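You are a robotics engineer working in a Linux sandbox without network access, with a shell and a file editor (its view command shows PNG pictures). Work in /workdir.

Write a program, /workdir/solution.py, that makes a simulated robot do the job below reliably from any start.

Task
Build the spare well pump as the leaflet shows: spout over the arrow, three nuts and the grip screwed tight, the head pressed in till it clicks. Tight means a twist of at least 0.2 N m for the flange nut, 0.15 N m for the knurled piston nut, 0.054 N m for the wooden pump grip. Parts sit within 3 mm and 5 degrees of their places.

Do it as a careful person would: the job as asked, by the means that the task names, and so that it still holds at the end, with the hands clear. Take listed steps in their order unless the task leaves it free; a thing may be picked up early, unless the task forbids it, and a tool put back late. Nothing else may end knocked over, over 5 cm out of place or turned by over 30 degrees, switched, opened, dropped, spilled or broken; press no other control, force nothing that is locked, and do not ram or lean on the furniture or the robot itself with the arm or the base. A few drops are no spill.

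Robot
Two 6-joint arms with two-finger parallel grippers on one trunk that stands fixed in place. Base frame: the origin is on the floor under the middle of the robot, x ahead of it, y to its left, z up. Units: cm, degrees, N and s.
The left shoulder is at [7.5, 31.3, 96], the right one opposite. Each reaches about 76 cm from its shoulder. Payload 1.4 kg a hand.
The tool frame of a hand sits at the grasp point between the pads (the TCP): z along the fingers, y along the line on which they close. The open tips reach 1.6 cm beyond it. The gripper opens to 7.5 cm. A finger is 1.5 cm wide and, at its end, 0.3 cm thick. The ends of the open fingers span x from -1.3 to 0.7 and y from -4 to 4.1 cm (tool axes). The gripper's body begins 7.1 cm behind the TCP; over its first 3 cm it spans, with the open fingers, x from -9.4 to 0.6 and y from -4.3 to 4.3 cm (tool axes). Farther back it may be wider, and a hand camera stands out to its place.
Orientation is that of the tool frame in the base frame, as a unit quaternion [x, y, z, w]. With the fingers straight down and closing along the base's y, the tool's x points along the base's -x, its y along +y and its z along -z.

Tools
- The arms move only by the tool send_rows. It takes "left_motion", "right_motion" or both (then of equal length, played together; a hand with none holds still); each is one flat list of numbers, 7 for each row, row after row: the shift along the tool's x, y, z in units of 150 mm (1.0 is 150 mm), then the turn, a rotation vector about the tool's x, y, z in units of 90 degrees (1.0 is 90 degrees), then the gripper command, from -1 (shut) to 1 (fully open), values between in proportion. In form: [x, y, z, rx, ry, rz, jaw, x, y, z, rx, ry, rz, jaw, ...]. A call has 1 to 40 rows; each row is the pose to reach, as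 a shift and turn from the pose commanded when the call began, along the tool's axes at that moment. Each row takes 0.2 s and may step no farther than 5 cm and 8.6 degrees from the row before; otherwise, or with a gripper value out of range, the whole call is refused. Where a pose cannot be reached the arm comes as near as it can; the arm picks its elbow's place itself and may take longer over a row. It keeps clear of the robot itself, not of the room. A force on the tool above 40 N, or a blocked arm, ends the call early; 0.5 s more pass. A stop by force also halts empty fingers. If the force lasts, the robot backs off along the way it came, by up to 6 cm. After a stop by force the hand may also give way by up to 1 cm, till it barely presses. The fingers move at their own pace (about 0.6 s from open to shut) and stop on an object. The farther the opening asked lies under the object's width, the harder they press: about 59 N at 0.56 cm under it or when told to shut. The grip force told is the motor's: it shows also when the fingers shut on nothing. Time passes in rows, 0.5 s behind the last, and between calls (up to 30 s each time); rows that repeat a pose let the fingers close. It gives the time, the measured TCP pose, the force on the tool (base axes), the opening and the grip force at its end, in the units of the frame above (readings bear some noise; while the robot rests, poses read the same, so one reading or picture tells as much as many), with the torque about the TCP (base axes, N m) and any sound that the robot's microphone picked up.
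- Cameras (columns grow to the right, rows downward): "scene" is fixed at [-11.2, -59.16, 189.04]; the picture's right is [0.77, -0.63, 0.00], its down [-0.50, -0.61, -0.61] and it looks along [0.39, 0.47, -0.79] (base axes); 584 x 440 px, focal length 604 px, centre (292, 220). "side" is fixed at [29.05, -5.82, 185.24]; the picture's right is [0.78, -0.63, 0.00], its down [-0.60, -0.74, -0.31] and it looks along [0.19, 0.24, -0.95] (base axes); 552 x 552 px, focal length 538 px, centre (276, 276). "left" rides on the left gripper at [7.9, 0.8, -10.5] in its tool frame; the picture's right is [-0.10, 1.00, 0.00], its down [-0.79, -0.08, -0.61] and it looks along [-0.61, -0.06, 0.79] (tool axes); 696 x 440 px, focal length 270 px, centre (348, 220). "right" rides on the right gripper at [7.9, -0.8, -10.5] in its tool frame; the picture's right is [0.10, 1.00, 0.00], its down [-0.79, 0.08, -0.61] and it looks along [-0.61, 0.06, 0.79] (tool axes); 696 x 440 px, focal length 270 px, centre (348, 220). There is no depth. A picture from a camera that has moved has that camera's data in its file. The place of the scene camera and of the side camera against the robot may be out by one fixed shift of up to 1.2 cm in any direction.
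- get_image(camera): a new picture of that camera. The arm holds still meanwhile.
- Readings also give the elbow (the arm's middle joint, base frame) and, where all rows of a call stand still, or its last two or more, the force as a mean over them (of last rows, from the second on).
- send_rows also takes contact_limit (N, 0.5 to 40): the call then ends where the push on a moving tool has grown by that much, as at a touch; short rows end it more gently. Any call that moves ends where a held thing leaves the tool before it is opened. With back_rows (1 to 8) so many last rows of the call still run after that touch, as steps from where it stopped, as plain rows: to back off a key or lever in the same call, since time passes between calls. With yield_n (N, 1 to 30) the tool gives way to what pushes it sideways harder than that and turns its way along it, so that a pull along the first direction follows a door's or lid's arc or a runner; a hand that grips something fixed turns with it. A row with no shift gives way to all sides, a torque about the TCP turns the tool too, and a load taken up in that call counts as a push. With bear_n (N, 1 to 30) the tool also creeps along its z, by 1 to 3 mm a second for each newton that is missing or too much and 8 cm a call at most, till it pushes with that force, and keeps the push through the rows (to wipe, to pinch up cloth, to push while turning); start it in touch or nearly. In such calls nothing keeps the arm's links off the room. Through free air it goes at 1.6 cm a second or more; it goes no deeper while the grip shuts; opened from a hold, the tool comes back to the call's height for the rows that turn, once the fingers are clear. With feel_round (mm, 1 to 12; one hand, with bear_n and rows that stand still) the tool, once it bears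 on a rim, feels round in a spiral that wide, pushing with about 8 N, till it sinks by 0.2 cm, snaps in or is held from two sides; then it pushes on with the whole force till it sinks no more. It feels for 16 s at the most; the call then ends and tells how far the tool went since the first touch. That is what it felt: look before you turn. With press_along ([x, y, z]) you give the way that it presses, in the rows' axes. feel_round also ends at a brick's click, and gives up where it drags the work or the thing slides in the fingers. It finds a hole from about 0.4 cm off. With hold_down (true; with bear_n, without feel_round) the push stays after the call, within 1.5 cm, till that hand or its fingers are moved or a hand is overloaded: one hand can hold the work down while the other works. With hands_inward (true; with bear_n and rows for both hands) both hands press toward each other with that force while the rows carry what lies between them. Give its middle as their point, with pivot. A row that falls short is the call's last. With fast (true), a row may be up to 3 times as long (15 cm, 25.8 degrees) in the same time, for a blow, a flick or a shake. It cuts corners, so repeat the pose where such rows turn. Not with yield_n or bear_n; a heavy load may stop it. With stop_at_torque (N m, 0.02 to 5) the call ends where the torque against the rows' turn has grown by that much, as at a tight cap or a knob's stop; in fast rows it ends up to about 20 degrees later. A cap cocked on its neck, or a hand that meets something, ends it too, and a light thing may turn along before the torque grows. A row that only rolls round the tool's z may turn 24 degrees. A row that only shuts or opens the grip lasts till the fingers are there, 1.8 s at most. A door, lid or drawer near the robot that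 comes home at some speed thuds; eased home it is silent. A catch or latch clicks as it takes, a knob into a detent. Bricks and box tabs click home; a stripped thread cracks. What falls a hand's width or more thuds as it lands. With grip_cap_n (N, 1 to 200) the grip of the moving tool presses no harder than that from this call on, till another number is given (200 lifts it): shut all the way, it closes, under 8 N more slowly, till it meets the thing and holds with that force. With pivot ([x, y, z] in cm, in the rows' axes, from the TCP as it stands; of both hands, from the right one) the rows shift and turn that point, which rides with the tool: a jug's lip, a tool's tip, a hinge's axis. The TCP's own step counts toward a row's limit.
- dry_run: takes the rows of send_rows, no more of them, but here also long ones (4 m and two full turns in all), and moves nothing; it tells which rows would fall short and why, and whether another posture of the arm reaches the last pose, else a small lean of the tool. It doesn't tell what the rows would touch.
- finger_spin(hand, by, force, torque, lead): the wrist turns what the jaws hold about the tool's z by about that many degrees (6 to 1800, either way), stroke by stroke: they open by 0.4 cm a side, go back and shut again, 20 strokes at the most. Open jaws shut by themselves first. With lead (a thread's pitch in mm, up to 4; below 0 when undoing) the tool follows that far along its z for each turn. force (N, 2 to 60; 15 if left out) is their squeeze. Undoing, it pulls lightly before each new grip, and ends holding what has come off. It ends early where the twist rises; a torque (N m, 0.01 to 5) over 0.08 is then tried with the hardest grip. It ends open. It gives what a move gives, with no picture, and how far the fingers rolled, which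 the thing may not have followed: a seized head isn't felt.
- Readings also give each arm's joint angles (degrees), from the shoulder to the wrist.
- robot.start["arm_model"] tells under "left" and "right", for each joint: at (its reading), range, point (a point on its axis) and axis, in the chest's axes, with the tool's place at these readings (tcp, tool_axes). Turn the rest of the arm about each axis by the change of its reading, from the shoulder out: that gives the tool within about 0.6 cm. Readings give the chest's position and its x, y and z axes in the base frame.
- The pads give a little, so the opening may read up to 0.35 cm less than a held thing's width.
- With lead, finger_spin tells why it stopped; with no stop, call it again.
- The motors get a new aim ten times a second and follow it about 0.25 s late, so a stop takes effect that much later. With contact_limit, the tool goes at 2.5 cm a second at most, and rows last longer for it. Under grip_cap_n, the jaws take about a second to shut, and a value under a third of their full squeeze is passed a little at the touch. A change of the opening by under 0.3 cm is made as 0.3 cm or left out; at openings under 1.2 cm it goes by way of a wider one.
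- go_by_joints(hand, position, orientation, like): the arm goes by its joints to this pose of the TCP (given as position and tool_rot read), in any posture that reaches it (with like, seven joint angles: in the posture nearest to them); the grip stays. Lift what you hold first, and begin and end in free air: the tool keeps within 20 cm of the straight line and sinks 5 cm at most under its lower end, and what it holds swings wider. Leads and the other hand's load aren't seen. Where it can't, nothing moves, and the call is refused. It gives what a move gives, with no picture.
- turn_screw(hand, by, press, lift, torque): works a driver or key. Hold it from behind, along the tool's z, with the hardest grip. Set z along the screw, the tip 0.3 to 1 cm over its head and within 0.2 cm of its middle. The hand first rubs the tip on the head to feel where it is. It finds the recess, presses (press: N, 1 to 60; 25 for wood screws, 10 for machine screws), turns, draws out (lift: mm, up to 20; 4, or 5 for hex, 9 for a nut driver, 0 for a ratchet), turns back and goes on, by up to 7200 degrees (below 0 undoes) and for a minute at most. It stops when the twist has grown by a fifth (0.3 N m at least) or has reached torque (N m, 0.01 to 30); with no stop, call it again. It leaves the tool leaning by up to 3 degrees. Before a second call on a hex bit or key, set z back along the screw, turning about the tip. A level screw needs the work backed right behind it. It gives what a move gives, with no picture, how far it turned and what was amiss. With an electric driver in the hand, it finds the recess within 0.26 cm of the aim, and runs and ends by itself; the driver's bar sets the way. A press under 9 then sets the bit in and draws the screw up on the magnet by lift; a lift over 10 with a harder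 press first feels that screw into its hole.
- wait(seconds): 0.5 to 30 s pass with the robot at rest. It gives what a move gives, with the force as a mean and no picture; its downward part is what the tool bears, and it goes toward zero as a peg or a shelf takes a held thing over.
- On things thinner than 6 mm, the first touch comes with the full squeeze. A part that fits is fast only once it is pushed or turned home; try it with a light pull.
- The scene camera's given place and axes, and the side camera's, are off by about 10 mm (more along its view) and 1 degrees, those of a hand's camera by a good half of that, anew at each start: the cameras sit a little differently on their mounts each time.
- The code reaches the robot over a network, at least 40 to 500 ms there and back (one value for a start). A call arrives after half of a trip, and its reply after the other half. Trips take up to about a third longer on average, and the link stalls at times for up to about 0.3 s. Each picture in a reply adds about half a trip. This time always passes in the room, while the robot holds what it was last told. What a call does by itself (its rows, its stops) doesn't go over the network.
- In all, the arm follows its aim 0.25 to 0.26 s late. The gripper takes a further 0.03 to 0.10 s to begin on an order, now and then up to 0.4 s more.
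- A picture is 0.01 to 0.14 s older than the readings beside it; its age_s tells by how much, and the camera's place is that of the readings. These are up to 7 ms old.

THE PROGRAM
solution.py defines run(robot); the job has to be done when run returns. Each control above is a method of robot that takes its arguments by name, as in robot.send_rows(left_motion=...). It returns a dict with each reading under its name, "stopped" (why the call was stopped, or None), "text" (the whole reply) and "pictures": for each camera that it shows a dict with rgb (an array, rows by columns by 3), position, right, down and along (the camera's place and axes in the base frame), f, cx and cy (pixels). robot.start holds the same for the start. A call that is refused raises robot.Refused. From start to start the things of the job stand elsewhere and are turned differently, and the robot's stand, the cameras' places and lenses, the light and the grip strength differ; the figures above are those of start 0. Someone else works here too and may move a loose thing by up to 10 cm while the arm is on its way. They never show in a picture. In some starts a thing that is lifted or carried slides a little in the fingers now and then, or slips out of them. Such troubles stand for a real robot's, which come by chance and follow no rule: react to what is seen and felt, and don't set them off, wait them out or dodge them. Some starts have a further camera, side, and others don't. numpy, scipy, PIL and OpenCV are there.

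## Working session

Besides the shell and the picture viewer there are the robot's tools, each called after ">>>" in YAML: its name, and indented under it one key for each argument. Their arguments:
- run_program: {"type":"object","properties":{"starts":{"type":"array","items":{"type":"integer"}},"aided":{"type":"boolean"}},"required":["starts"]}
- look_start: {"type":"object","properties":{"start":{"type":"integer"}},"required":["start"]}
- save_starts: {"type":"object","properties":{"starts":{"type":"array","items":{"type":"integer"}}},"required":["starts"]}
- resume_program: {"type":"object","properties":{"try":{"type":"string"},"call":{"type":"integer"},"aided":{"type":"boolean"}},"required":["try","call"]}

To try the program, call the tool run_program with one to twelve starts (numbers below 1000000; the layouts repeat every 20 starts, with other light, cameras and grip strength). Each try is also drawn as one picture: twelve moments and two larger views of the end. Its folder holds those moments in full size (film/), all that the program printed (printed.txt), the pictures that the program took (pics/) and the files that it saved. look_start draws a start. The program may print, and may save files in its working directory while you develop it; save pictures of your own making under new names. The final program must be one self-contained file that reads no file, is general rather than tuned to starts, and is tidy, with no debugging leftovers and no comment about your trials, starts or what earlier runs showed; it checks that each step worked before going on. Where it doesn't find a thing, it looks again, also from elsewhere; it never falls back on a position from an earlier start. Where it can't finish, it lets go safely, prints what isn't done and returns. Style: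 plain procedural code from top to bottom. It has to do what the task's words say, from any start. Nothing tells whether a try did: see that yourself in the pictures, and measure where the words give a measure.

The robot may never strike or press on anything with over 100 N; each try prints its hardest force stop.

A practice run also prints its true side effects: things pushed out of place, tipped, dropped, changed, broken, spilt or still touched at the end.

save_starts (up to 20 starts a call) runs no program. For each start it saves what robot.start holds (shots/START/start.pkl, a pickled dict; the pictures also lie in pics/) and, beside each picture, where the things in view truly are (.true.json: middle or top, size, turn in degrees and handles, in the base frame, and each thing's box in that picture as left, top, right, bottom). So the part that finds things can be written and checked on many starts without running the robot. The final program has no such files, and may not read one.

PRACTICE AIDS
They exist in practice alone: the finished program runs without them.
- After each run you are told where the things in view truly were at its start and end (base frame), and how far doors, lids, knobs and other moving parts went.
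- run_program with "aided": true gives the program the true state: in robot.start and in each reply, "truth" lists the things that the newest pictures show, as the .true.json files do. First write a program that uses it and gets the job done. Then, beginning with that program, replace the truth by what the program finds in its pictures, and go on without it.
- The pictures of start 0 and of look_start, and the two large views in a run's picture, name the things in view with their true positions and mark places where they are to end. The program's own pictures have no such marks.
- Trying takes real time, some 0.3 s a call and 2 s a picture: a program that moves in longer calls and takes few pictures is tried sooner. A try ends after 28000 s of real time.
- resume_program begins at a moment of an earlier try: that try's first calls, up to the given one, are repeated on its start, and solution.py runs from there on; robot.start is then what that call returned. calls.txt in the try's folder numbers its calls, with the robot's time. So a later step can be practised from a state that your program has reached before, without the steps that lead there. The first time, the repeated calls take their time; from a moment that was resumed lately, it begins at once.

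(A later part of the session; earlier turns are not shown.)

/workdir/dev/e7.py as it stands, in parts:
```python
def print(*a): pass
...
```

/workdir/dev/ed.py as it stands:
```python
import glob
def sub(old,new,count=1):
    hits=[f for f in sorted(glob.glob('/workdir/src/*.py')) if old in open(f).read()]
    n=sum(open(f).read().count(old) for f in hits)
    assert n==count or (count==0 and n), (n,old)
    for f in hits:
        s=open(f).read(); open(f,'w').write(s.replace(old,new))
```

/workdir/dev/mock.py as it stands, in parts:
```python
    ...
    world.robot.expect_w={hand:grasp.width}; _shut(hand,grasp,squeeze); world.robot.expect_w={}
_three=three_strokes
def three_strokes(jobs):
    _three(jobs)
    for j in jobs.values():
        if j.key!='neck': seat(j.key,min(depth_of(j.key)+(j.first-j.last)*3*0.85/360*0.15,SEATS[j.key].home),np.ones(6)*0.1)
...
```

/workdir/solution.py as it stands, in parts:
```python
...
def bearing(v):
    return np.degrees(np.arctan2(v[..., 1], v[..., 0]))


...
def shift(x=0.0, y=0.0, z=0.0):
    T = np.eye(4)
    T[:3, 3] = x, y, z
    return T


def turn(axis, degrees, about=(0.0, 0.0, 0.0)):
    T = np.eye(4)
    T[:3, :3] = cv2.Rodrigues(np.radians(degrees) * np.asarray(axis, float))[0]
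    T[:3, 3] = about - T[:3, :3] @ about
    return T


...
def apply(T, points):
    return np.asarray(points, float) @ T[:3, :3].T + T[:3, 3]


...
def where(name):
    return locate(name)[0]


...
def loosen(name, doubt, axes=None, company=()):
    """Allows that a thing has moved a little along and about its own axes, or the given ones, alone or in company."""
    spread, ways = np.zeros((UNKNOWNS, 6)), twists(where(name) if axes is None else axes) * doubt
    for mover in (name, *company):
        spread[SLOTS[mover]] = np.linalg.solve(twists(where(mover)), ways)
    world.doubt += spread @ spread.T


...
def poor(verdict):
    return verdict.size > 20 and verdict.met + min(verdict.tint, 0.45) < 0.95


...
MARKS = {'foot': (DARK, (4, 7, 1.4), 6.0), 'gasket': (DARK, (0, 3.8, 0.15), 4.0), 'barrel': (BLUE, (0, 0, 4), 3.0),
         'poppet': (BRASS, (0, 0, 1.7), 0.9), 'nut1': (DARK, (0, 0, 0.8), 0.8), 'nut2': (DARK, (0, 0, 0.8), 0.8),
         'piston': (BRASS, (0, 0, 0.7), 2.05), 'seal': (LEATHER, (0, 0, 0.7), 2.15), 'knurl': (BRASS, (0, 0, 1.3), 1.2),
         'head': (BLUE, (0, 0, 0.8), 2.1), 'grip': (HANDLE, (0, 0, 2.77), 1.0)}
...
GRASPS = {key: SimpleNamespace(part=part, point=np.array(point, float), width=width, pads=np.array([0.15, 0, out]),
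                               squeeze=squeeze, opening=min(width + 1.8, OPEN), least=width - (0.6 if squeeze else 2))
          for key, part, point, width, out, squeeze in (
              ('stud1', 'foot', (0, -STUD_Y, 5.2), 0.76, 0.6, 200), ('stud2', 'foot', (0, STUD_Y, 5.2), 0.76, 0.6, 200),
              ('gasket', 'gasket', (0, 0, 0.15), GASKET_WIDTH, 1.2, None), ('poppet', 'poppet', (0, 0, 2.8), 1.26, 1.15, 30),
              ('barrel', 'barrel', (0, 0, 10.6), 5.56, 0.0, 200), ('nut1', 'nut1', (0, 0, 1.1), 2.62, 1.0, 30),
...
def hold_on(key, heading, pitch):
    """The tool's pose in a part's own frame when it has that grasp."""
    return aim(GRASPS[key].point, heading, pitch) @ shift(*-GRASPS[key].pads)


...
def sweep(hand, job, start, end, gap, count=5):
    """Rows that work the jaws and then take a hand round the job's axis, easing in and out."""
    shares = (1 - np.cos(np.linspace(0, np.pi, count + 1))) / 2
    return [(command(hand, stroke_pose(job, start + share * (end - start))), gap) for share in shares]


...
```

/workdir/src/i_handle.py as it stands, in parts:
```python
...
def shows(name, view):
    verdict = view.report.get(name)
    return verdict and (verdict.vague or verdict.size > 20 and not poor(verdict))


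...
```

```bash
cd /workdir/dev; export OMP_NUM_THREADS=1; PYTHONPATH=.:$PYTHONPATH python - <<'E'
from ed import sub
sub('''def three_strokes(jobs):
    """Turns parts on by three quick strokes, with one hand or with both; after a stop the hands begin anew."""
    legs = {}
''','''def make_strokes(jobs, count):
    """Turns parts on by some strokes, the fewer the slower, with one hand or both; after a stop the hands begin anew."""
    legs, rows = {}, 20 // count - 1
''',1)
sub('''        legs[hand] = 3 * (sweep(hand, job, job.first, job.last, shut) + sweep(hand, job, job.last, job.first, job.gap))
''','''        legs[hand] = count * (sweep(hand, job, job.first, job.last, shut, rows)
                              + sweep(hand, job, job.last, job.first, job.gap, rows))
''',1)
sub("        three_strokes(jobs)\n","        make_strokes(jobs, 3)\n",1)
sub("for degrees in [1900] + 6 * [750]:","for degrees in [1900] + 9 * [750]:",1)
sub('''degrees // (3 * (job.last - job.first))):
            three_strokes({other: job})''','''degrees // (2 * (job.last - job.first))):
            make_strokes({other: job}, 2)''',1)
sub("hold=hold_on(key, 0, pitch), gap=GRASPS[key].width + 1.4)","hold=hold_on(key, 0, pitch), gap=GRASPS[key].width + 1.4 + 0.4 * (key == 'neck'))",1)
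E
grep -n "three_strokes" ../src/*.py; sed -i 's/_three=three_strokes/_three=make_strokes/; s/def three_strokes(jobs):/def make_strokes(jobs,count):/; s/_three(jobs)/_three(jobs,count)/' mock.py
(python t_k.py | grep -v "^    [89]" > /tmp/b.txt; timeout 100 python mock.py 12 > /tmp/m0.txt 2>&1) & timeout 100 python mock.py 7 18 > /tmp/m1.txt 2>&1; wait; grep plan /tmp/b.txt; cat /tmp/m0.txt /tmp/m1.txt | cut -c1-250; cd ..; cat src/[a-z]*.py > solution.py; python -m py_compile solution.py; awk 'length>125' solution.py | wc -l;  awk '{ if (length>m) m=length } END {print m}' solution.py; head -30 solution.py; grep -n "open(\|print(\|pickle\|DEV" solution.py
```

```text
   plan (np.int64(-10), np.int64(-80), 92) begin_strokes left neck -85 -5 p92
   plan (np.int64(-10), np.int64(-80), 92) begin_strokes left neck -65.9066783937013 -24.0933
   plan (np.int64(-5), np.int64(-85), 92) begin_strokes left neck -85 -5 p92
   plan (np.int64(-10), np.int64(-80), 92) begin_strokes left neck -66.76333931321322 -23.236
   plan (np.int64(-10), np.int64(-85), 92) begin_strokes left neck -90 -20 p92
   plan (np.int64(-10), np.int64(-80), 92) begin_strokes left neck -69.672975233845 -20.32702
   plan (np.int64(-35), np.int64(-80), 92) begin_strokes left neck -80 0 p92
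   plan (np.int64(-20), np.int64(-70), 85) begin_strokes left neck -66.91769250238093 -18.082
   plan (np.int64(-35), np.int64(-75), 85) begin_strokes left neck -80 -30 p85
   plan (np.int64(-15), np.int64(-75), 85) begin_strokes left neck -68.7920526400776 -21.2079
12 ok seal(34,-1) nut1(34,14) Dl Dr sq48 sq0 foot [50.58 -4.01] -177 t989 calls 382 looks 229 cpu 28
7 ok pist(64,-14) popp(40,29) nut2(47,34) nut1(40,22) Dl Dl LOW[-0.9  2.9]reach/travel sq49 LOW[-0.7  4. ]park/travel sq0 foot [49.45  5.98] -176 t1033 calls 403 looks 243 cpu 29
18 ok popp(40,12) nut2(40,2) nut1(40,-6) Dl Dr sq50 sq0 foot [51.34 -2.04] -175 t1003 calls 390 looks 235 cpu 27
3
127
"""Builds the spare well pump with two arms and their hand cameras.

Lengths are in cm and angles in degrees; poses are 4 x 4 matrices in the base frame.
One Kalman filter holds the errors of both arms and the poses of all parts, and every
picture corrects it by fitting the edges of the parts' shapes.
"""
from collections import Counter
from functools import partial
from itertools import product
from types import SimpleNamespace

import cv2
import numpy as np
from scipy.spatial.transform import Rotation

X, Y, Z = np.eye(3)
TABLE_TOP, BOARD_TOP = 72.0, 73.2
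HANDS = ('left', 'right')
SIDE = {'left': 1.0, 'right': -1.0}
OTHER = {'left': 'right', 'right': 'left'}
world = SimpleNamespace()


class Trouble(Exception):
    """A step did not work."""


# ---------------------------------------------------------------- geometry

def unit(v):
2653:            print(f'While trying to {step.label}: {trouble}.')
2667:            print(f'While clearing the hands: {trouble}.')
2669:    print('Not done: ' + '; '.join(left) + '.' if left else 'The pump is built.')
```

```bash
cd /workdir; awk 'length>125 {print FILENAME": "FNR": "$0}' src/*.py; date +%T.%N; sleep 2; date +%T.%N
```

```text
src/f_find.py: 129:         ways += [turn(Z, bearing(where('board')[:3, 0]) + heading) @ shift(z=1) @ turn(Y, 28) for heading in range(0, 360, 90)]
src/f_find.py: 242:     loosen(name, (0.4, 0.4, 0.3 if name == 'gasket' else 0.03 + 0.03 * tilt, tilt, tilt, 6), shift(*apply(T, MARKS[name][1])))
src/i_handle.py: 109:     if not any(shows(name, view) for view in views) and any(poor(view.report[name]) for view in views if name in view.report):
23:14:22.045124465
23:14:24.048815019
```

```bash
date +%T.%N; cd /workdir; grep -n "#" solution.py | grep -v "# -----" | cut -c1-150; for s in 313 302 315 305; do stat -c '%y %n' runs/065_start$s/s0004.pkl runs/065_start$s/film.png; done; ls -d runs/05[2-6]_* | tr '\n' ' '; for d in runs/05[2-5]_*; do echo -n "$d "; tail -1 $d/printed.txt | cut -c1-60; done
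```

```text
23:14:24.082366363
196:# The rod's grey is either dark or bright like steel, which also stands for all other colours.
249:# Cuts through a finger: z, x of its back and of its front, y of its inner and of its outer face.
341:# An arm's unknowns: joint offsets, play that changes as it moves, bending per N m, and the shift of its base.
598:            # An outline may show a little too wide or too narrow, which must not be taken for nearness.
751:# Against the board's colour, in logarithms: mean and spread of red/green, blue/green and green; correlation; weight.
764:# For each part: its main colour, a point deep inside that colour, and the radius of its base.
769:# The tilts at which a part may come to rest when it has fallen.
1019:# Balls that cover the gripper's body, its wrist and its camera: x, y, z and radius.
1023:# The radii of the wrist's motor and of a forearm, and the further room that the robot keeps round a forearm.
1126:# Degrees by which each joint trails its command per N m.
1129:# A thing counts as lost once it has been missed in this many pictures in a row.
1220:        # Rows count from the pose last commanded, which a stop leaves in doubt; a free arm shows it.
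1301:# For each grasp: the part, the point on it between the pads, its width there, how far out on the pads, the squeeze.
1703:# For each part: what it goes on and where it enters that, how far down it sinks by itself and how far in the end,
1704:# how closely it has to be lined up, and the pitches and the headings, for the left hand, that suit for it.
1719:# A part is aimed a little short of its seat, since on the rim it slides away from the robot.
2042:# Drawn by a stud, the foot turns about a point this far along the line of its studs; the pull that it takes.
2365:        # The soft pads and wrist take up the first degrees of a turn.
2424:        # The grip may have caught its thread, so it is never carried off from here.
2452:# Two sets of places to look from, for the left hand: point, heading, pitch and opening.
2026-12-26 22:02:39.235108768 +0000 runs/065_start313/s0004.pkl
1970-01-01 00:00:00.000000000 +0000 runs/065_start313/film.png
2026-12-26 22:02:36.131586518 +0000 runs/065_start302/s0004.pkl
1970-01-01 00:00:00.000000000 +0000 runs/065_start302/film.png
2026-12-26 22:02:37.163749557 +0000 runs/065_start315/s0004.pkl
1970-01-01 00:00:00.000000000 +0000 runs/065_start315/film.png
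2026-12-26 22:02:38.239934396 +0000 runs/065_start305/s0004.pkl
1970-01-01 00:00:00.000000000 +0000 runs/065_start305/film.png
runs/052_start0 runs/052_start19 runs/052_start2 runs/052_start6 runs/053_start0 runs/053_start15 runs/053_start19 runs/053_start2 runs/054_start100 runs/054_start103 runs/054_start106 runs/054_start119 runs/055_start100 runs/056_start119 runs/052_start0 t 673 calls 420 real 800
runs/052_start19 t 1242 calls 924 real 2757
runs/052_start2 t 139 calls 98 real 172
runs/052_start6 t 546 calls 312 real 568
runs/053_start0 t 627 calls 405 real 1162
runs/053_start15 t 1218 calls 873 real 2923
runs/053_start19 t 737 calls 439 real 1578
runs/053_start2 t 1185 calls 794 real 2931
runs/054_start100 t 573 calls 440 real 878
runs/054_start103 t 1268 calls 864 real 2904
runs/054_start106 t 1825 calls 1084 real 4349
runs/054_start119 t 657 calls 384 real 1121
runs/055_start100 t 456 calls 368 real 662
```

```bash
cd /workdir/dev; PYTHONPATH=.:$PYTHONPATH python - <<'E'
from ed import sub
sub("""        ways += [turn(Z, bearing(where('board')[:3, 0]) + heading) @ shift(z=1) @ turn(Y, 28) for heading in range(0, 360, 90)]
""","""        ways += [turn(Z, bearing(where('board')[:3, 0]) + heading) @ shift(z=1) @ turn(Y, 28)
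                 for heading in range(0, 360, 90)]
""",1)
sub("""    loosen(name, (0.4, 0.4, 0.3 if name == 'gasket' else 0.03 + 0.03 * tilt, tilt, tilt, 6), shift(*apply(T, MARKS[name][1])))
""","""    height = 0.3 if name == 'gasket' else 0.03 + 0.03 * tilt
    loosen(name, (0.4, 0.4, height, tilt, tilt, 6), shift(*apply(T, MARKS[name][1])))
""",1)
sub("""    if not any(shows(name, view) for view in views) and any(poor(view.report[name]) for view in views if name in view.report):
""","""    misfit = any(poor(view.report[name]) for view in views if name in view.report)
    if misfit and not any(shows(name, view) for view in views):
""",1)
E
cd ..; sed -n 104,116p src/i_handle.py; cat src/[a-z]*.py > solution.py; python -m py_compile solution.py; cp -r src v/src_old_16; cp solution.py v/tidy_16.py
python - <<'E'
import ast,builtins,re
src=open('/workdir/solution.py').read(); t=ast.parse(src)
defs={n.name for n in ast.walk(t) if isinstance(n,(ast.FunctionDef,ast.ClassDef))}
stores={n.id for n in ast.walk(t) if isinstance(n,ast.Name) and isinstance(n.ctx,ast.Store)}
args={a.arg for n in ast.walk(t) if isinstance(n,ast.arguments) for a in n.args+n.kwonlyargs+[x for x in (n.vararg,n.kwarg) if x]}
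imps={(a.asname or a.name) for n in ast.walk(t) if isinstance(n,(ast.Import,ast.ImportFrom)) for a in n.names}
loads={n.id for n in ast.walk(t) if isinstance(n,ast.Name) and isinstance(n.ctx,ast.Load)}
print('undefined',loads-defs-stores-args-imps-set(dir(builtins))); print('unused',(defs|imps|stores)-loads)
E
cd dev; OMP_NUM_THREADS=1 timeout 100 python mock.py 11
```

```text
    return verdict and (verdict.vague or verdict.size > 20 and not poor(verdict))


def expect(name, *views):
    """Makes sure that the views don't speak against a part's being where it is thought to be."""
    misfit = any(poor(view.report[name]) for view in views if name in view.report)
    if misfit and not any(shows(name, view) for view in views):
        world.misses[name] = MISSES
        raise Trouble(f'the {name} is not where it should be')


def inspect_disc(hand, T):
    """Looks at the disc of the standing piston, which is out of sight from the pose T at the top of its rod."""
undefined {'trouble'}
unused {'run', '_'}
11 ok nut1(38,7) nut2(41,24) popp(48,29) Dl Dl sq41 sq0 foot [50.44  4.01] 176 t1010 calls 398 looks 236 cpu 31
```

>>> run_program:
  starts: [311,317,308,300]

```text
start 311: the program ran to its end; ended at 1562 s after 799 calls; force stops 0; side effects: spare pump piston on the floor; spare pump cup on the floor; spare pump lock on the floor; picture: runs/066_start311/film.png
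truly, at the start (base frame, cm): pump foot middle [57.3, 12.2, 76.4], turned -90.0 degrees; rubber gasket middle [40.9, 41.4, 74.1], turned -90.0 degrees; brass poppet middle [53.5, 25.8, 74.8], turned 109.0 degrees; pump barrel middle [54.3, 41.3, 79.4], turned -90.0 degrees; pump piston middle [35.8, -27.9, 81.4], turned 174.0 degrees; leather seal middle [36.0, -18.0, 73.9], turned 158.0 degrees; flange nut middle [41.1, 10.3, 74.0], turned 161.0 degrees; flange nut middle [45.5, 18.8, 74.0], turned 162.0 degrees; knurled piston nut middle [37.3, -2.0, 74.5], turned -155.0 degrees; pump head middle [54.4, -21.8, 74.6], turned -90.0 degrees; wooden pump grip middle [41.4, -19.7, 75.1], turned -90.0 degrees; pump board middle [50.7, 12.3, 73.2], turned -90.0 degrees
truly, at the end (base frame, cm): pump foot middle [51.9, 5.0, 76.4], turned -87.0 degrees; rubber gasket middle [51.2, 4.9, 76.9], turned 93.0 degrees; brass poppet middle [51.2, 4.9, 76.8], turned 55.0 degrees; pump barrel middle [48.6, 4.7, 83.3], turned -87.0 degrees; pump piston middle [6.6, -45.0, 1.3], turned -91.0 degrees; leather seal middle [12.6, -46.0, 2.2], turned -97.0 degrees; flange nut middle [51.7, -1.7, 78.7], turned 171.0 degrees; flange nut middle [50.9, 11.5, 78.7], turned 38.0 degrees; knurled piston nut middle [11.8, -45.9, 2.0], turned 55.0 degrees; pump head middle [54.4, -21.8, 74.6], turned -90.0 degrees; wooden pump grip middle [41.4, -19.7, 75.1], turned -90.0 degrees
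While trying to bring the foot within reach: the nut1 is not where it should be.
While trying to tighten the knurled nut: the knurl does not run down its thread.
While trying to tighten the knurled nut: the piston has slipped out of the right hand.
While trying to put the piston in: the piston is not where it should be.
While trying to put the piston in: the piston is not to be seen.
While trying to put the piston in: the piston is not where it should be.
While trying to put the piston in: the piston is not to be seen.
While trying to put the piston in: the piston is not where it should be.
While trying to put the piston in: the piston is not to be seen.
While trying to put the piston in: the piston is not where it should be.
While trying to put the piston in: the piston is not to be seen.
Not done: put the piston in; tighten the knurled nut; press the head in; screw the grip on; turn the grip in line with the studs.

start 317: the program ran to its end; ended at 1409 s after 1003 calls; force stops 0; side effects: none; picture: runs/066_start317/film.png
truly, at the start (base frame, cm): pump foot middle [54.4, 12.0, 76.4], turned 176.0 degrees; rubber gasket middle [42.0, 31.0, 74.1], turned -90.0 degrees; brass poppet middle [33.7, -13.6, 73.6], turned -103.0 degrees; pump barrel middle [55.4, 31.0, 79.4], turned -90.0 degrees; pump piston middle [64.2, -31.7, 81.4], turned 13.0 degrees; leather seal middle [65.4, -24.1, 73.9], turned 33.0 degrees; flange nut middle [42.2, 0.3, 74.0], turned -135.0 degrees; flange nut middle [47.8, -3.1, 74.0], turned 23.0 degrees; knurled piston nut middle [55.6, -18.2, 74.5], turned -5.0 degrees; pump head middle [56.0, -32.0, 74.6], turned -90.0 degrees; wooden pump grip middle [43.0, -30.0, 75.1], turned -90.0 degrees
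truly, at the end (base frame, cm): pump foot middle [51.7, 4.7, 76.4], turned -95.0 degrees; rubber gasket middle [51.1, 4.7, 76.9], turned 86.0 degrees; brass poppet middle [51.1, 4.9, 76.8], turned -51.0 degrees; pump barrel middle [48.6, 4.9, 83.3], turned -95.0 degrees; pump piston middle [51.2, 4.7, 87.5], turned -45.0 degrees; leather seal middle [51.1, 4.7, 81.4], turned -41.0 degrees; flange nut middle [51.6, 11.4, 78.7], turned 122.0 degrees; flange nut middle [50.6, -1.8, 78.7], turned 40.0 degrees; knurled piston nut middle [51.1, 4.7, 82.3], turned -124.0 degrees; pump head middle [51.2, 4.7, 90.3], turned -79.0 degrees; wooden pump grip middle [51.3, 4.6, 96.3], turned 86.0 degrees
While trying to set the barrel on: the barrel is not where it should be.
While trying to set the barrel on: the barrel has slipped out of the left hand.
While trying to put the piston in: the piston has slipped out of the right hand.
The pump is built.

start 308: the program ran to its end; ended at 1352 s after 877 calls; force stops 0; side effects: none; picture: runs/066_start308/film.png
truly, at the start (base frame, cm): pump foot middle [61.7, 18.5, 76.4], turned -90.0 degrees; rubber gasket middle [45.0, 47.4, 74.1], turned -90.0 degrees; brass poppet middle [40.0, 4.0, 74.8], turned 146.0 degrees; pump barrel middle [58.4, 47.5, 79.4], turned -90.0 degrees; pump piston middle [62.4, 3.4, 81.4], turned -59.0 degrees; leather seal middle [38.5, 18.2, 73.7], turned -62.0 degrees; flange nut middle [50.5, 21.7, 74.0], turned 102.0 degrees; flange nut middle [49.0, 11.9, 74.0], turned -36.0 degrees; knurled piston nut middle [54.7, 35.5, 74.5], turned 131.0 degrees; pump head middle [59.1, -15.5, 74.6], turned -90.0 degrees; wooden pump grip middle [46.1, -13.6, 75.1], turned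 -90.0 degrees; pump board middle [55.1, 18.5, 73.2], turned -90.0 degrees
truly, at the end (base frame, cm): pump foot middle [52.1, 6.9, 76.4], turned -91.0 degrees; rubber gasket middle [51.4, 6.8, 76.9], turned 89.0 degrees; brass poppet middle [51.4, 7.0, 76.8], turned 92.0 degrees; pump barrel middle [48.8, 6.9, 83.3], turned -91.0 degrees; pump piston middle [51.5, 6.9, 87.5], turned 21.0 degrees; leather seal middle [51.4, 7.0, 81.4], turned 101.0 degrees; flange nut middle [51.6, 13.5, 78.7], turned -3.0 degrees; flange nut middle [51.4, 0.3, 78.7], turned -154.0 degrees; knurled piston nut middle [51.5, 6.9, 82.3], turned -167.0 degrees; pump head middle [51.4, 6.9, 90.2], turned -71.0 degrees; wooden pump grip middle [51.5, 6.9, 96.3], turned -93.0 degrees; pump board middle [55.1, 18.3, 73.2], turned -90.0 degrees
The pump is built.

start 300: the program ran to its end; ended at 1266 s after 945 calls; force stops 0; side effects: none; picture: runs/066_start300/film.png
truly, at the start (base frame, cm): pump foot middle [67.5, 14.2, 76.4], turned -90.0 degrees; rubber gasket middle [50.8, 43.2, 74.1], turned -90.0 degrees; brass poppet middle [52.3, 24.9, 74.8], turned -108.0 degrees; pump barrel middle [64.2, 43.2, 79.4], turned -90.0 degrees; pump piston middle [48.2, -5.7, 81.4], turned -138.0 degrees; leather seal middle [72.1, -25.2, 73.9], turned -173.0 degrees; flange nut middle [54.0, 16.5, 74.0], turned -28.0 degrees; flange nut middle [53.4, 11.3, 74.0], turned -80.0 degrees; knurled piston nut middle [45.5, 11.9, 74.5], turned -82.0 degrees; pump head middle [64.9, -19.8, 74.6], turned -90.0 degrees; wooden pump grip middle [51.9, -17.8, 75.1], turned -90.0 degrees; pump board middle [60.9, 14.2, 73.2], turned -90.0 degrees
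truly, at the end (base frame, cm): pump foot middle [52.6, 3.6, 76.4], turned -93.0 degrees; rubber gasket middle [51.9, 3.7, 76.9], turned 88.0 degrees; brass poppet middle [51.9, 3.6, 76.8], turned -121.0 degrees; pump barrel middle [49.3, 3.8, 83.3], turned -93.0 degrees; pump piston middle [52.0, 3.7, 87.5], turned -6.0 degrees; leather seal middle [51.9, 3.7, 81.4], turned 28.0 degrees; flange nut middle [51.7, -3.0, 78.7], turned -63.0 degrees; flange nut middle [52.3, 10.2, 78.7], turned 168.0 degrees; knurled piston nut middle [52.0, 3.7, 82.3], turned -62.0 degrees; pump head middle [51.9, 3.7, 90.2], turned -81.0 degrees; wooden pump grip middle [52.0, 3.7, 96.3], turned -94.0 degrees
The pump is built.
```

View /workdir/runs/066_start311/film.png

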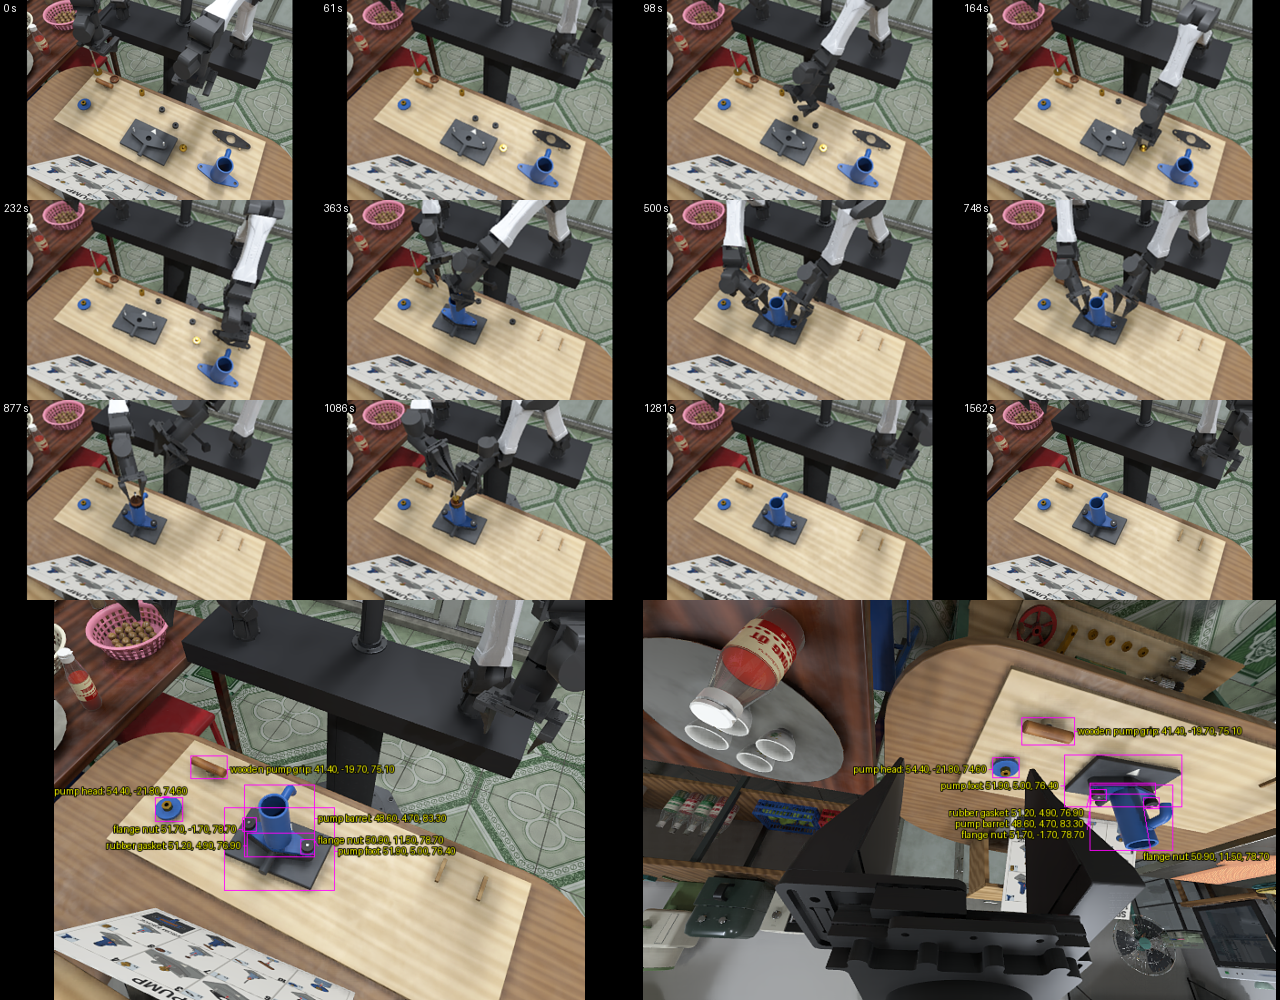

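```bash
cd /workdir; ls runs/066_start311 | head; head -5 runs/066_start311/calls.txt | cut -c1-250; wc -l runs/066_start311/calls.txt; grep -n -i "slip\|left the\|leaves" runs/066_start311/calls.txt | cut -c1-250 | head; for d in runs/009_* runs/007_*; do stat -c '%y %n' $d/log.pkl; done | sort | cut -c12-19,36- | tr '\n' ' '; grep -n "def tighten_knurl" -B45 -A32 src/l_steps.py
```

```text
calls.txt
film
film.png
pics
printed.txt
solution.py
1 2.0 s send_rows
2 4.4 s send_rows
3 7.4 s send_rows
4 7.9 s get_image
5 10.6 s send_rows
799 runs/066_start311/calls.txt
02:04:48 runs/007_start7/log.pkl 02:04:48 runs/007_start12/log.pkl 02:04:55 runs/007_start1/log.pkl 02:17:48 runs/009_start27/log.pkl 02:17:53 runs/009_start22/log.pkl 02:17:55 runs/009_start35/log.pkl 02:17:56 runs/009_start26/log.pkl 02:18:31 runs/009_start23/log.pkl 02:18:31 runs/009_start30/log.pkl 02:18:34 runs/009_start29/log.pkl 02:18:39 runs/009_start20/log.pkl 02:19:04 runs/009_start37/log.pkl 02:19:06 runs/009_start39/log.pkl 02:19:06 runs/009_start34/log.pkl 02:19:08 runs/009_start33/log.pkl 53-    slacken(hand)
54-    look_both(hand)
55-    if depth_of('piston') < SEATS['piston'].home - 1:
56-        raise Trouble('the piston does not go down the barrel')
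57-    let_go(hand, 'barrel')
58-    seat('piston', SEATS['piston'].home, (0.15, 0.15, 0.03, 0.5, 0.5, 0.1))
59-    world.covered |= set(carried('piston'))
60-    expect('piston', *look_both(hand))
61-
62-
63-def insert_piston():
64-    lower_piston(*bring_in('piston'))
65-
66-
67-def thread_on(name):
68-    """Lets the seal or the knurled nut down the rod as far as the barrel's mouth, and lets it slide on from there."""
69-    if not on_seat(name) or depth_of(name) < 8:
70-        hand, heading = bring_in(name)
71-        go(hand, upright(inverse(world.frames[name].T), entry('piston') + 0.3 * Z, heading), step=0.4)
72-        look_at_seat(hand, name)
73-        if not on_seat(name):
74-            raise Trouble(f'the {name} is not on the rod')
75-        if depth_of(name) > 5:
76-            go(hand, upright(inverse(world.frames[name].T), entry('piston') - 0.3 * Z, heading), step=0.2)
77-        else:
78-            go(hand, where(hand), step=0.4)
79-        let_go(hand, 'piston')
80-        piston_may_lean()
81-        if depth_of(name) < 6 and all(shows(name, view) for view in look_both(hand)):
82-            raise Trouble(f'the {name} does not slide down the rod')
83-    seat(name, SEATS[name].rest, (0.05, 0.05, 0.1, 1, 1, 0.1))
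84-    world.covered.add(name)
85-    world.misses[name] = 0
86-    look_both('left')
87-
88-
89-def raise_piston(hand, height):
90-    heading = heading_of(where(hand))
91-    go(hand, held_at('piston', heading, height), step=0.8)
92-    settle(hand, shift(z=height + depth_of('piston')) @ where(hand), [world.grasp[hand].pads], 0.25, 1.0)
93-    slacken(hand)
94-    if height < 0:
95-        centre('piston')
96-
97-
98:def tighten_knurl():
99-    """Runs the nut down while a hand holds the rod, and tightens it while a hand holds the piston's disc."""
100-    take_from('right', 'piston', 70, 85)
101-    raise_piston('right', -0.9)
102-    watch('left', apply(where('piston'), (0, 0, 3)))
103-    look_both('right')
104-    world.covered -= {'seal', 'knurl'}
105-    view = picture('left')
106-    find_on_seat('knurl', [view])
107-    expect('seal', view)
108-    run_down({'left': find_strokes('left', 'knurl', (90, 80))})
109-    withdraw('left')
110-    raise_piston('right', 2.6)
111-    look_both('right')
112-    take_from('left', 'disc', -65, 90)
113-    job = find_strokes('right', 'knurl', (80, 90, 70))
114-    begin_strokes('right', job)
115-    tighten('right', job, 0.2)
116-    return_piston()
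117-
118-
119-def return_piston():
120-    """Lets the piston that a hand holds back down the barrel."""
121-    hand = world.frames['piston'].parent
122-    if world.grasp[hand] is GRASPS['disc']:
123-        hand = OTHER[hand]
124-        take_from(hand, 'piston', -60 * SIDE[hand], 85)
125-    heading = heading_of(where(hand))
126-    watch(OTHER[hand], entry('piston'))
127-    if not on_seat('piston'):
128-        enter(hand, 'piston', heading)
129-    lower_piston(hand, heading)
130-
```

```bash
cd /workdir; awk '$2>1070 && $2<1290' runs/066_start311/calls.txt | awk '{printf "%s:%s%s ", $1,$2,($4=="get_image"?"I":"")}'; echo; ls runs/066_start311/pics | grep png | tail -75 | head -45 | tr '\n' ' '; grep -n "^def send" -A42 src/h_move.py; grep -n "^def slipped\|^def drop\|^def lose\|^def check_hold\|slipped" src/*.py
```

```text
565:1075.5 566:1075.9I 567:1085.5 568:1086.0I 569:1095.4 570:1095.9I 571:1097.9 572:1099.3 573:1101.5 574:1105.6 575:1106.0I 576:1106.9I 577:1108.9 578:1110.5 579:1111.0I 580:1111.8I 581:1115.3 582:1119.0 583:1122.0 584:1122.5I 585:1125.3 586:1125.7I 587:1128.5 588:1129.0I 589:1132.3 590:1132.8I 591:1135.7 592:1138.8 593:1139.2I 594:1142.0 595:1142.5I 596:1145.3 597:1145.7I 598:1149.2 599:1149.7I 600:1152.6 601:1157.9 602:1158.4I 603:1160.1 604:1160.6I 605:1162.2 606:1163.4 607:1165.1 608:1169.0 609:1170.1 610:1173.4 611:1173.8I 612:1174.8I 613:1175.7I 614:1179.0 615:1179.5I 616:1181.2 617:1182.4 618:1184.5 619:1193.9 620:1194.4I 621:1204.2 622:1204.6I 623:1214.2 624:1214.7I 625:1224.3 626:1225.9 627:1227.3 628:1230.6 629:1232.4 630:1235.5 631:1237.5 632:1238.0I 633:1240.5 634:1241.0I 635:1243.8 636:1244.3I 637:1246.8 638:1247.3I 639:1250.4 640:1252.5 641:1252.9I 642:1255.7 643:1256.2I 644:1259.0 645:1259.5I 646:1262.1 647:1262.6I 648:1265.9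 649:1273.7 650:1274.2I 651:1276.4 652:1278.0 653:1281.2 654:1284.0 655:1284.5I 656:1287.2 657:1287.7I 
668_left.png 669_right.png 670_left.png 672_left.png 677_left.png 679_left.png 682_left.png 690_left.png 692_left.png 694_left.png 696_left.png 699_right.png 701_right.png 703_right.png 705_right.png 708_left.png 714_left.png 716_left.png 718_left.png 720_left.png 723_right.png 725_right.png 727_right.png 729_right.png 732_left.png 734_left.png 736_left.png 738_left.png 741_right.png 743_right.png 745_right.png 747_right.png 751_left.png 756_left.png 758_left.png 760_left.png 762_left.png 765_right.png 767_right.png 769_right.png 771_right.png 774_left.png 776_left.png 778_left.png 780_left.png 21:def send(legs, **options):
22-    """Plays rows of (commanded pose, opening) for one hand or both, and tells whether all of them ran."""
23-    motion = {}
24-    for hand, rows in legs.items():
25-        back = inverse(world.sent[hand])
26-        motion[hand + '_motion'] = [float(value) for T, gap in rows
27-                                    for value in (*step_of(back @ T) / (15, 15, 15, 90, 90, 90), 2 * gap / OPEN - 1)]
28-    reply = world.robot.send_rows(**motion, **options)
29-    note(reply)
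30-    done = not reply['stopped'] and 'out of reach' not in reply['text']
31-    for hand, rows in legs.items():
32-        world.sent[hand], world.jaw[hand] = rows[-1]
33-        if not done:
34-            world.trim[hand] = np.eye(4)
35-            world.sent[hand] = command(hand, where(hand))
36-    for hand, grasp in list(world.grasp.items()):
37-        if world.gap[hand] < grasp.least or not grasp.squeeze and reply[hand + '_grip_force'] < 1:
38-            release(hand)
39-            world.misses[grasp.part] = MISSES
40-            raise Trouble(f'the {grasp.part} has slipped out of the {hand} hand')
41-    return done
42-
43-
44-def command(hand, T, point=0 * Z, force=0 * Z):
45-    """The pose to send so that a hand's soft joints bear its load at T, and put a force on a point."""
46-    reading, lift = reading_for(hand, T) @ world.trim[hand], sum(WEIGHTS.get(name, 0) for name in carried(hand)) * Z
47-    q = joints(hand, reading)[0]
48-    ideal, axes, _ = chain(hand, q)
49-    torques = np.degrees(axes.T @ np.r_[force + lift, np.cross(point, force) + np.cross(T[:3, 3], lift)]) / 100
50-    return chain(hand, q + torques * (GIVE + world.errors[hand][12:18]))[0] @ inverse(ideal) @ reading
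51-
52-
53-def play(hand, poses, gap):
54-    return all(send({hand: [(T, gap) for T in poses[i:i + 40]]}) for i in range(0, len(poses), 40))
55-
56-
57-def go(hand, T, gap=None, step=2.0):
58-    """Moves a hand straight to a pose."""
59-    return play(hand, glide(world.sent[hand], command(hand, T), step, 8.2), world.jaw[hand] if gap is None else gap)
60-
61-
62-def miss(hand, T):
63-    """How far a hand is from a pose, with 8 degrees counted as a centimetre."""
src/h_move.py:40:            raise Trouble(f'the {grasp.part} has slipped out of the {hand} hand')
```

```bash
cd /workdir; sed -n 104,180p src/h_move.py; grep -n "^def take_from" -A22 src/*.py; grep -n "^def lower_piston" -A14 src/l_steps.py; grep -n "^def let_go" -A28 src/i_handle.py
```

```text
def travel(hand, goal, gap=None, first=True):
    """Takes a hand to a pose; if need be, the other hand gets out of the way."""
    for attempt in range(3):
        if gets_to(hand, goal, gap):
            return
        if attempt == 0 and first and not carried(OTHER[hand]):
            park(OTHER[hand], False)
    raise Trouble(f'the {hand} hand finds no free way')


def park(hand, first=True):
    T = aim((27, 38 * SIDE[hand], 101), -10 * SIDE[hand], 20)
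    if miss(hand, T) > 3:
        travel(hand, T, None, first)


def park_both():
    for hand in sorted(HANDS, key=lambda hand: -where(hand)[1, 3] * SIDE[hand]):
        park(hand)


def make_room(hand):
    if not carried(OTHER[hand]):
        park(OTHER[hand])


def picture(hand):
    squeezed = [world.gap[holder] + 0.1 for holder, grasp in world.grasp.items() if grasp.part == 'gasket']
    SHAPES['gasket'] = gasket_shape(min(squeezed + [GASKET_WIDTH]) / GASKET_WIDTH)
    view = new_view(hand, world.robot.get_image(camera=hand)['pictures'][hand])
    paint(view)
    return view


def count_misses(report):
    for name, verdict in report.items():
        if name in PARTS and verdict.size > 40 and not verdict.vague:
            world.misses[name] = world.misses[name] + 1 if poor(verdict) else 0
            if verdict.met > 0.85 and verdict.size > 100 and not poor(verdict):
                world.seen[name] = where(name)


def look(hand):
    view = picture(hand)
    view.report = digest(view)
    count_misses(view.report)
    return view


def look_both(hand):
    return look(OTHER[hand]), look(hand)


def watch(hand, point, across=None):
    """Sets a hand's camera on a point, looking across a direction, or else across the other hand's line of sight."""
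    poses = [aim(point, heading, pitch) @ shift(-1.5, 0, -far)
             for heading in range(-120, 121, 10) for pitch in (35, 50, 65, 80) for far in (7, 11, 15, 20)]
    partner, choices = where(OTHER[hand]), []
    bodies = hand_bodies(partner, world.gap[OTHER[hand]]) + obstacles(carried(OTHER[hand]))
    sight = unit((point - apply(partner, LENS[OTHER[hand]][:3, 3])) * (1, 1, 0)) if across is None else across
    for T, room in zip(poses, clearance(hand, poses, OPEN, obstacles(), other=partner)):
        if room > 2:
            eye = apply(T, LENS[hand][:3, 3])
            way = unit(point - eye)
            marks = point - 1.2 * way + np.outer((-0.5, 0, 0.5), np.cross(way, Z)) + 0.3 * Z
            score = (1 - abs(way @ sight) - 0.5 * abs(way[2] + 0.4) - hidden(eye, marks, bodies).mean()
                     - 0.03 * norm(point - eye) + 0.1 * min(room, 5) - 0.002 * miss(hand, T))
            choices.append((score, T))
    choices.sort(key=lambda entry: -entry[0])
    if not any(miss(hand, T) < 2 or gets_to(hand, T, OPEN) for _, T in choices[:30:6]):
        raise Trouble(f'the {hand} hand finds no place to watch from')
src/i_handle.py:197:def take_from(hand, key, heading, pitch):
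src/i_handle.py-198-    """Takes hold of an upright part with the fingers toward heading; the other hand lets go of it."""
src/i_handle.py-199-    name = GRASPS[key].part
src/i_handle.py-200-    giver = world.frames[name].parent
src/i_handle.py-201-    reach(hand, key, hold_on(key, heading - bearing(where(name)[:3, 0]), pitch))
src/i_handle.py-202-    take_hold(hand, key)
src/i_handle.py-203-    if giver in HANDS:
src/i_handle.py-204-        let_go(giver)
src/i_handle.py-205-        slacken(hand)
src/i_handle.py-206-        look_both(hand)
src/i_handle.py-207-
src/i_handle.py-208-
src/i_handle.py-209-def supposing(poses, test):
src/i_handle.py-210-    """The outcome of a test if some parts were at other poses."""
src/i_handle.py-211-    frames = world.frames
src/i_handle.py-212-    world.frames = {**frames, **{name: SimpleNamespace(parent=None, T=T) for name, T in poses.items()}}
src/i_handle.py-213-    outcome = test()
src/i_handle.py-214-    world.frames = frames
src/i_handle.py-215-    return outcome
src/i_handle.py-216-
src/i_handle.py-217-
src/i_handle.py-218-def lanes():
src/i_handle.py-219-    """Points along which the hands have to pass before the piston goes in."""
51:def lower_piston(hand, heading):
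52-    go(hand, held_at('piston', heading, 0.2 - SEATS['piston'].home), step=0.6)
53-    slacken(hand)
54-    look_both(hand)
55-    if depth_of('piston') < SEATS['piston'].home - 1:
56-        raise Trouble('the piston does not go down the barrel')
57-    let_go(hand, 'barrel')
58-    seat('piston', SEATS['piston'].home, (0.15, 0.15, 0.03, 0.5, 0.5, 0.1))
59-    world.covered |= set(carried('piston'))
60-    expect('piston', *look_both(hand))
61-
62-
63-def insert_piston():
64-    lower_piston(*bring_in('piston'))
65-
169:def let_go(hand, parent=None):
170-    set_jaws(hand, release(hand, parent).opening, 2, grip_cap_n=200)
171-    withdraw(hand)
172-
173-
174-def withdraw(hand):
175-    world.trim[hand] = np.eye(4)
176-    go(hand, where(hand) @ shift(z=-4))
177-
178-
179-def slacken(hand, amount=1.0):
180-    """Allows that the held part has slid or swung between the pads."""
181-    grasp = world.grasp[hand]
182-    loosen(grasp.part, np.array((0.15, 0.02, 0.15, 0.4, 2.5, 0.4)) * amount, where(hand) @ shift(*grasp.pads))
183-
184-
185-def pick(hand, key, hold):
186-    world.tried.append(where(GRASPS[key].part) @ hold)
187-    reach(hand, key, hold)
188-    if key == 'gasket' and off_rack():
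189-        go(hand, shift(z=-0.3) @ where(hand))
190-    take_hold(hand, key)
191-    world.tried.pop()
192-    go(hand, shift(z=3.5) @ where(hand))
193-    slacken(hand)
194-    expect(GRASPS[key].part, look(hand))
195-
196-
197-def take_from(hand, key, heading, pitch):
```

```bash
cd /workdir; python - <<'E'
import cv2,glob,numpy as np
ims=[]
for n in (564,566,570,575,576,579,580,602,604,611,613,615,620,622,624,632):
    f=glob.glob(f'runs/066_start311/pics/{n}_*.png')
    if not f: continue
    im=cv2.imread(f[0])[::-1,::-1].copy(); im=im[40:400,130:560].copy(); cv2.putText(im,f[0].split('/')[-1],(5,20),0,0.6,(0,255,255),2); ims.append(im)
while len(ims)%4: ims.append(0*ims[0])
cv2.imwrite('v/a.png',np.vstack([np.hstack(ims[i:i+4]) for i in range(0,len(ims),4)]))
E
awk '$2>960 && $2<1076' runs/066_start311/calls.txt | awk '{printf "%s:%s%s ", $1,$2,($4=="get_image"?"I":"")}'; ls runs/066_start311/film; cat runs/066_start311/pics/624_left.json | head -c 600; sed -n 18,60p src/b_shapes.py >/dev/null; grep -n "'knurl', \|'piston', " src/i_handle.py | grep -n "SEATS\|(0, 0" | cut -c1-170
```

```text
536:960.3 537:963.4 538:963.9I 539:964.7I 540:965.5I 541:968.5 542:969.0I 543:970.7 544:971.8 545:973.0 546:975.3 547:984.3 548:984.8I 549:994.2 550:994.6I 551:1004.8 552:1005.3I 553:1014.9 554:1015.3I 555:1024.9 556:1025.4I 557:1035.1 558:1035.6I 559:1045.2 560:1045.7I 561:1055.3 562:1055.7I 563:1065.1 564:1065.6I 565:1075.5 566:1075.9I 00_0s.png
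01_61s.png
02_98s.png
03_164s.png
04_232s.png
05_363s.png
06_500s.png
07_748s.png
08_877s.png
09_1086s.png
10_1281s.png
11_1562s.png
{"position": [41.2, 8.18, 83.82], "right": [0.1676, 0.9714, 0.1681], "down": [-0.6021, -0.0341, 0.7977], "along": [0.7807, -0.2349, 0.5791], "f": 269.8, "cx": 348.0, "cy": 220.0, "age_s": 0.096}1:12:              ('nut2', 'nut2', (0, 0, 1.1), 2.62, 1.0, 30), ('piston', 'piston', (0, 0, 15.0), 0.78, 0.3, 200),
2:13:              ('neck', 'piston', (0, 0, 13.05), 0.78, 0.92, 200), ('shank', 'piston', (0, 0, 10.0), 0.78, 0.95, 7),
3:14:              ('disc', 'piston', (0, 0, 0.15), 4.06, 1.1, 200), ('faces', 'piston', (0, 0, 0.7), 1.39, 2.45, 200),
4:15:              ('seal', 'seal', (0, 0, 1.25), 4.24, 1.15, 15), ('knurl', 'knurl', (0, 0, 2.05), 2.44, 0.9, 40),
14:418:             ('piston', 'barrel', (0, 0, BARREL_HEIGHT), 10.2, 10.2, 0.08, (70, 60, 80), (-45, -30, -60)),
15:419:             ('seal', 'piston', (0, 0, ROD_TOP), 15.05, 15.05, 0.07, (45, 35, 55), (-45, -30, -60)),
16:420:             ('knurl', 'piston', (0, 0, ROD_TOP), 14.1, 14.9, 0.06, (50, 40, 55), (-45, -30, -60)),
17:421:             ('head', 'piston', (0, 0, ROD_TOP), 6.4, 6.85, 0.06, (45, 35, 55), (-40, -30, -55)),
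18:422:             ('grip', 'piston', (0, 0, ROD_TOP), 1.03, 1.42, 0.06, (45, 40, 50, 35), (-45, -55, -35)))}
```

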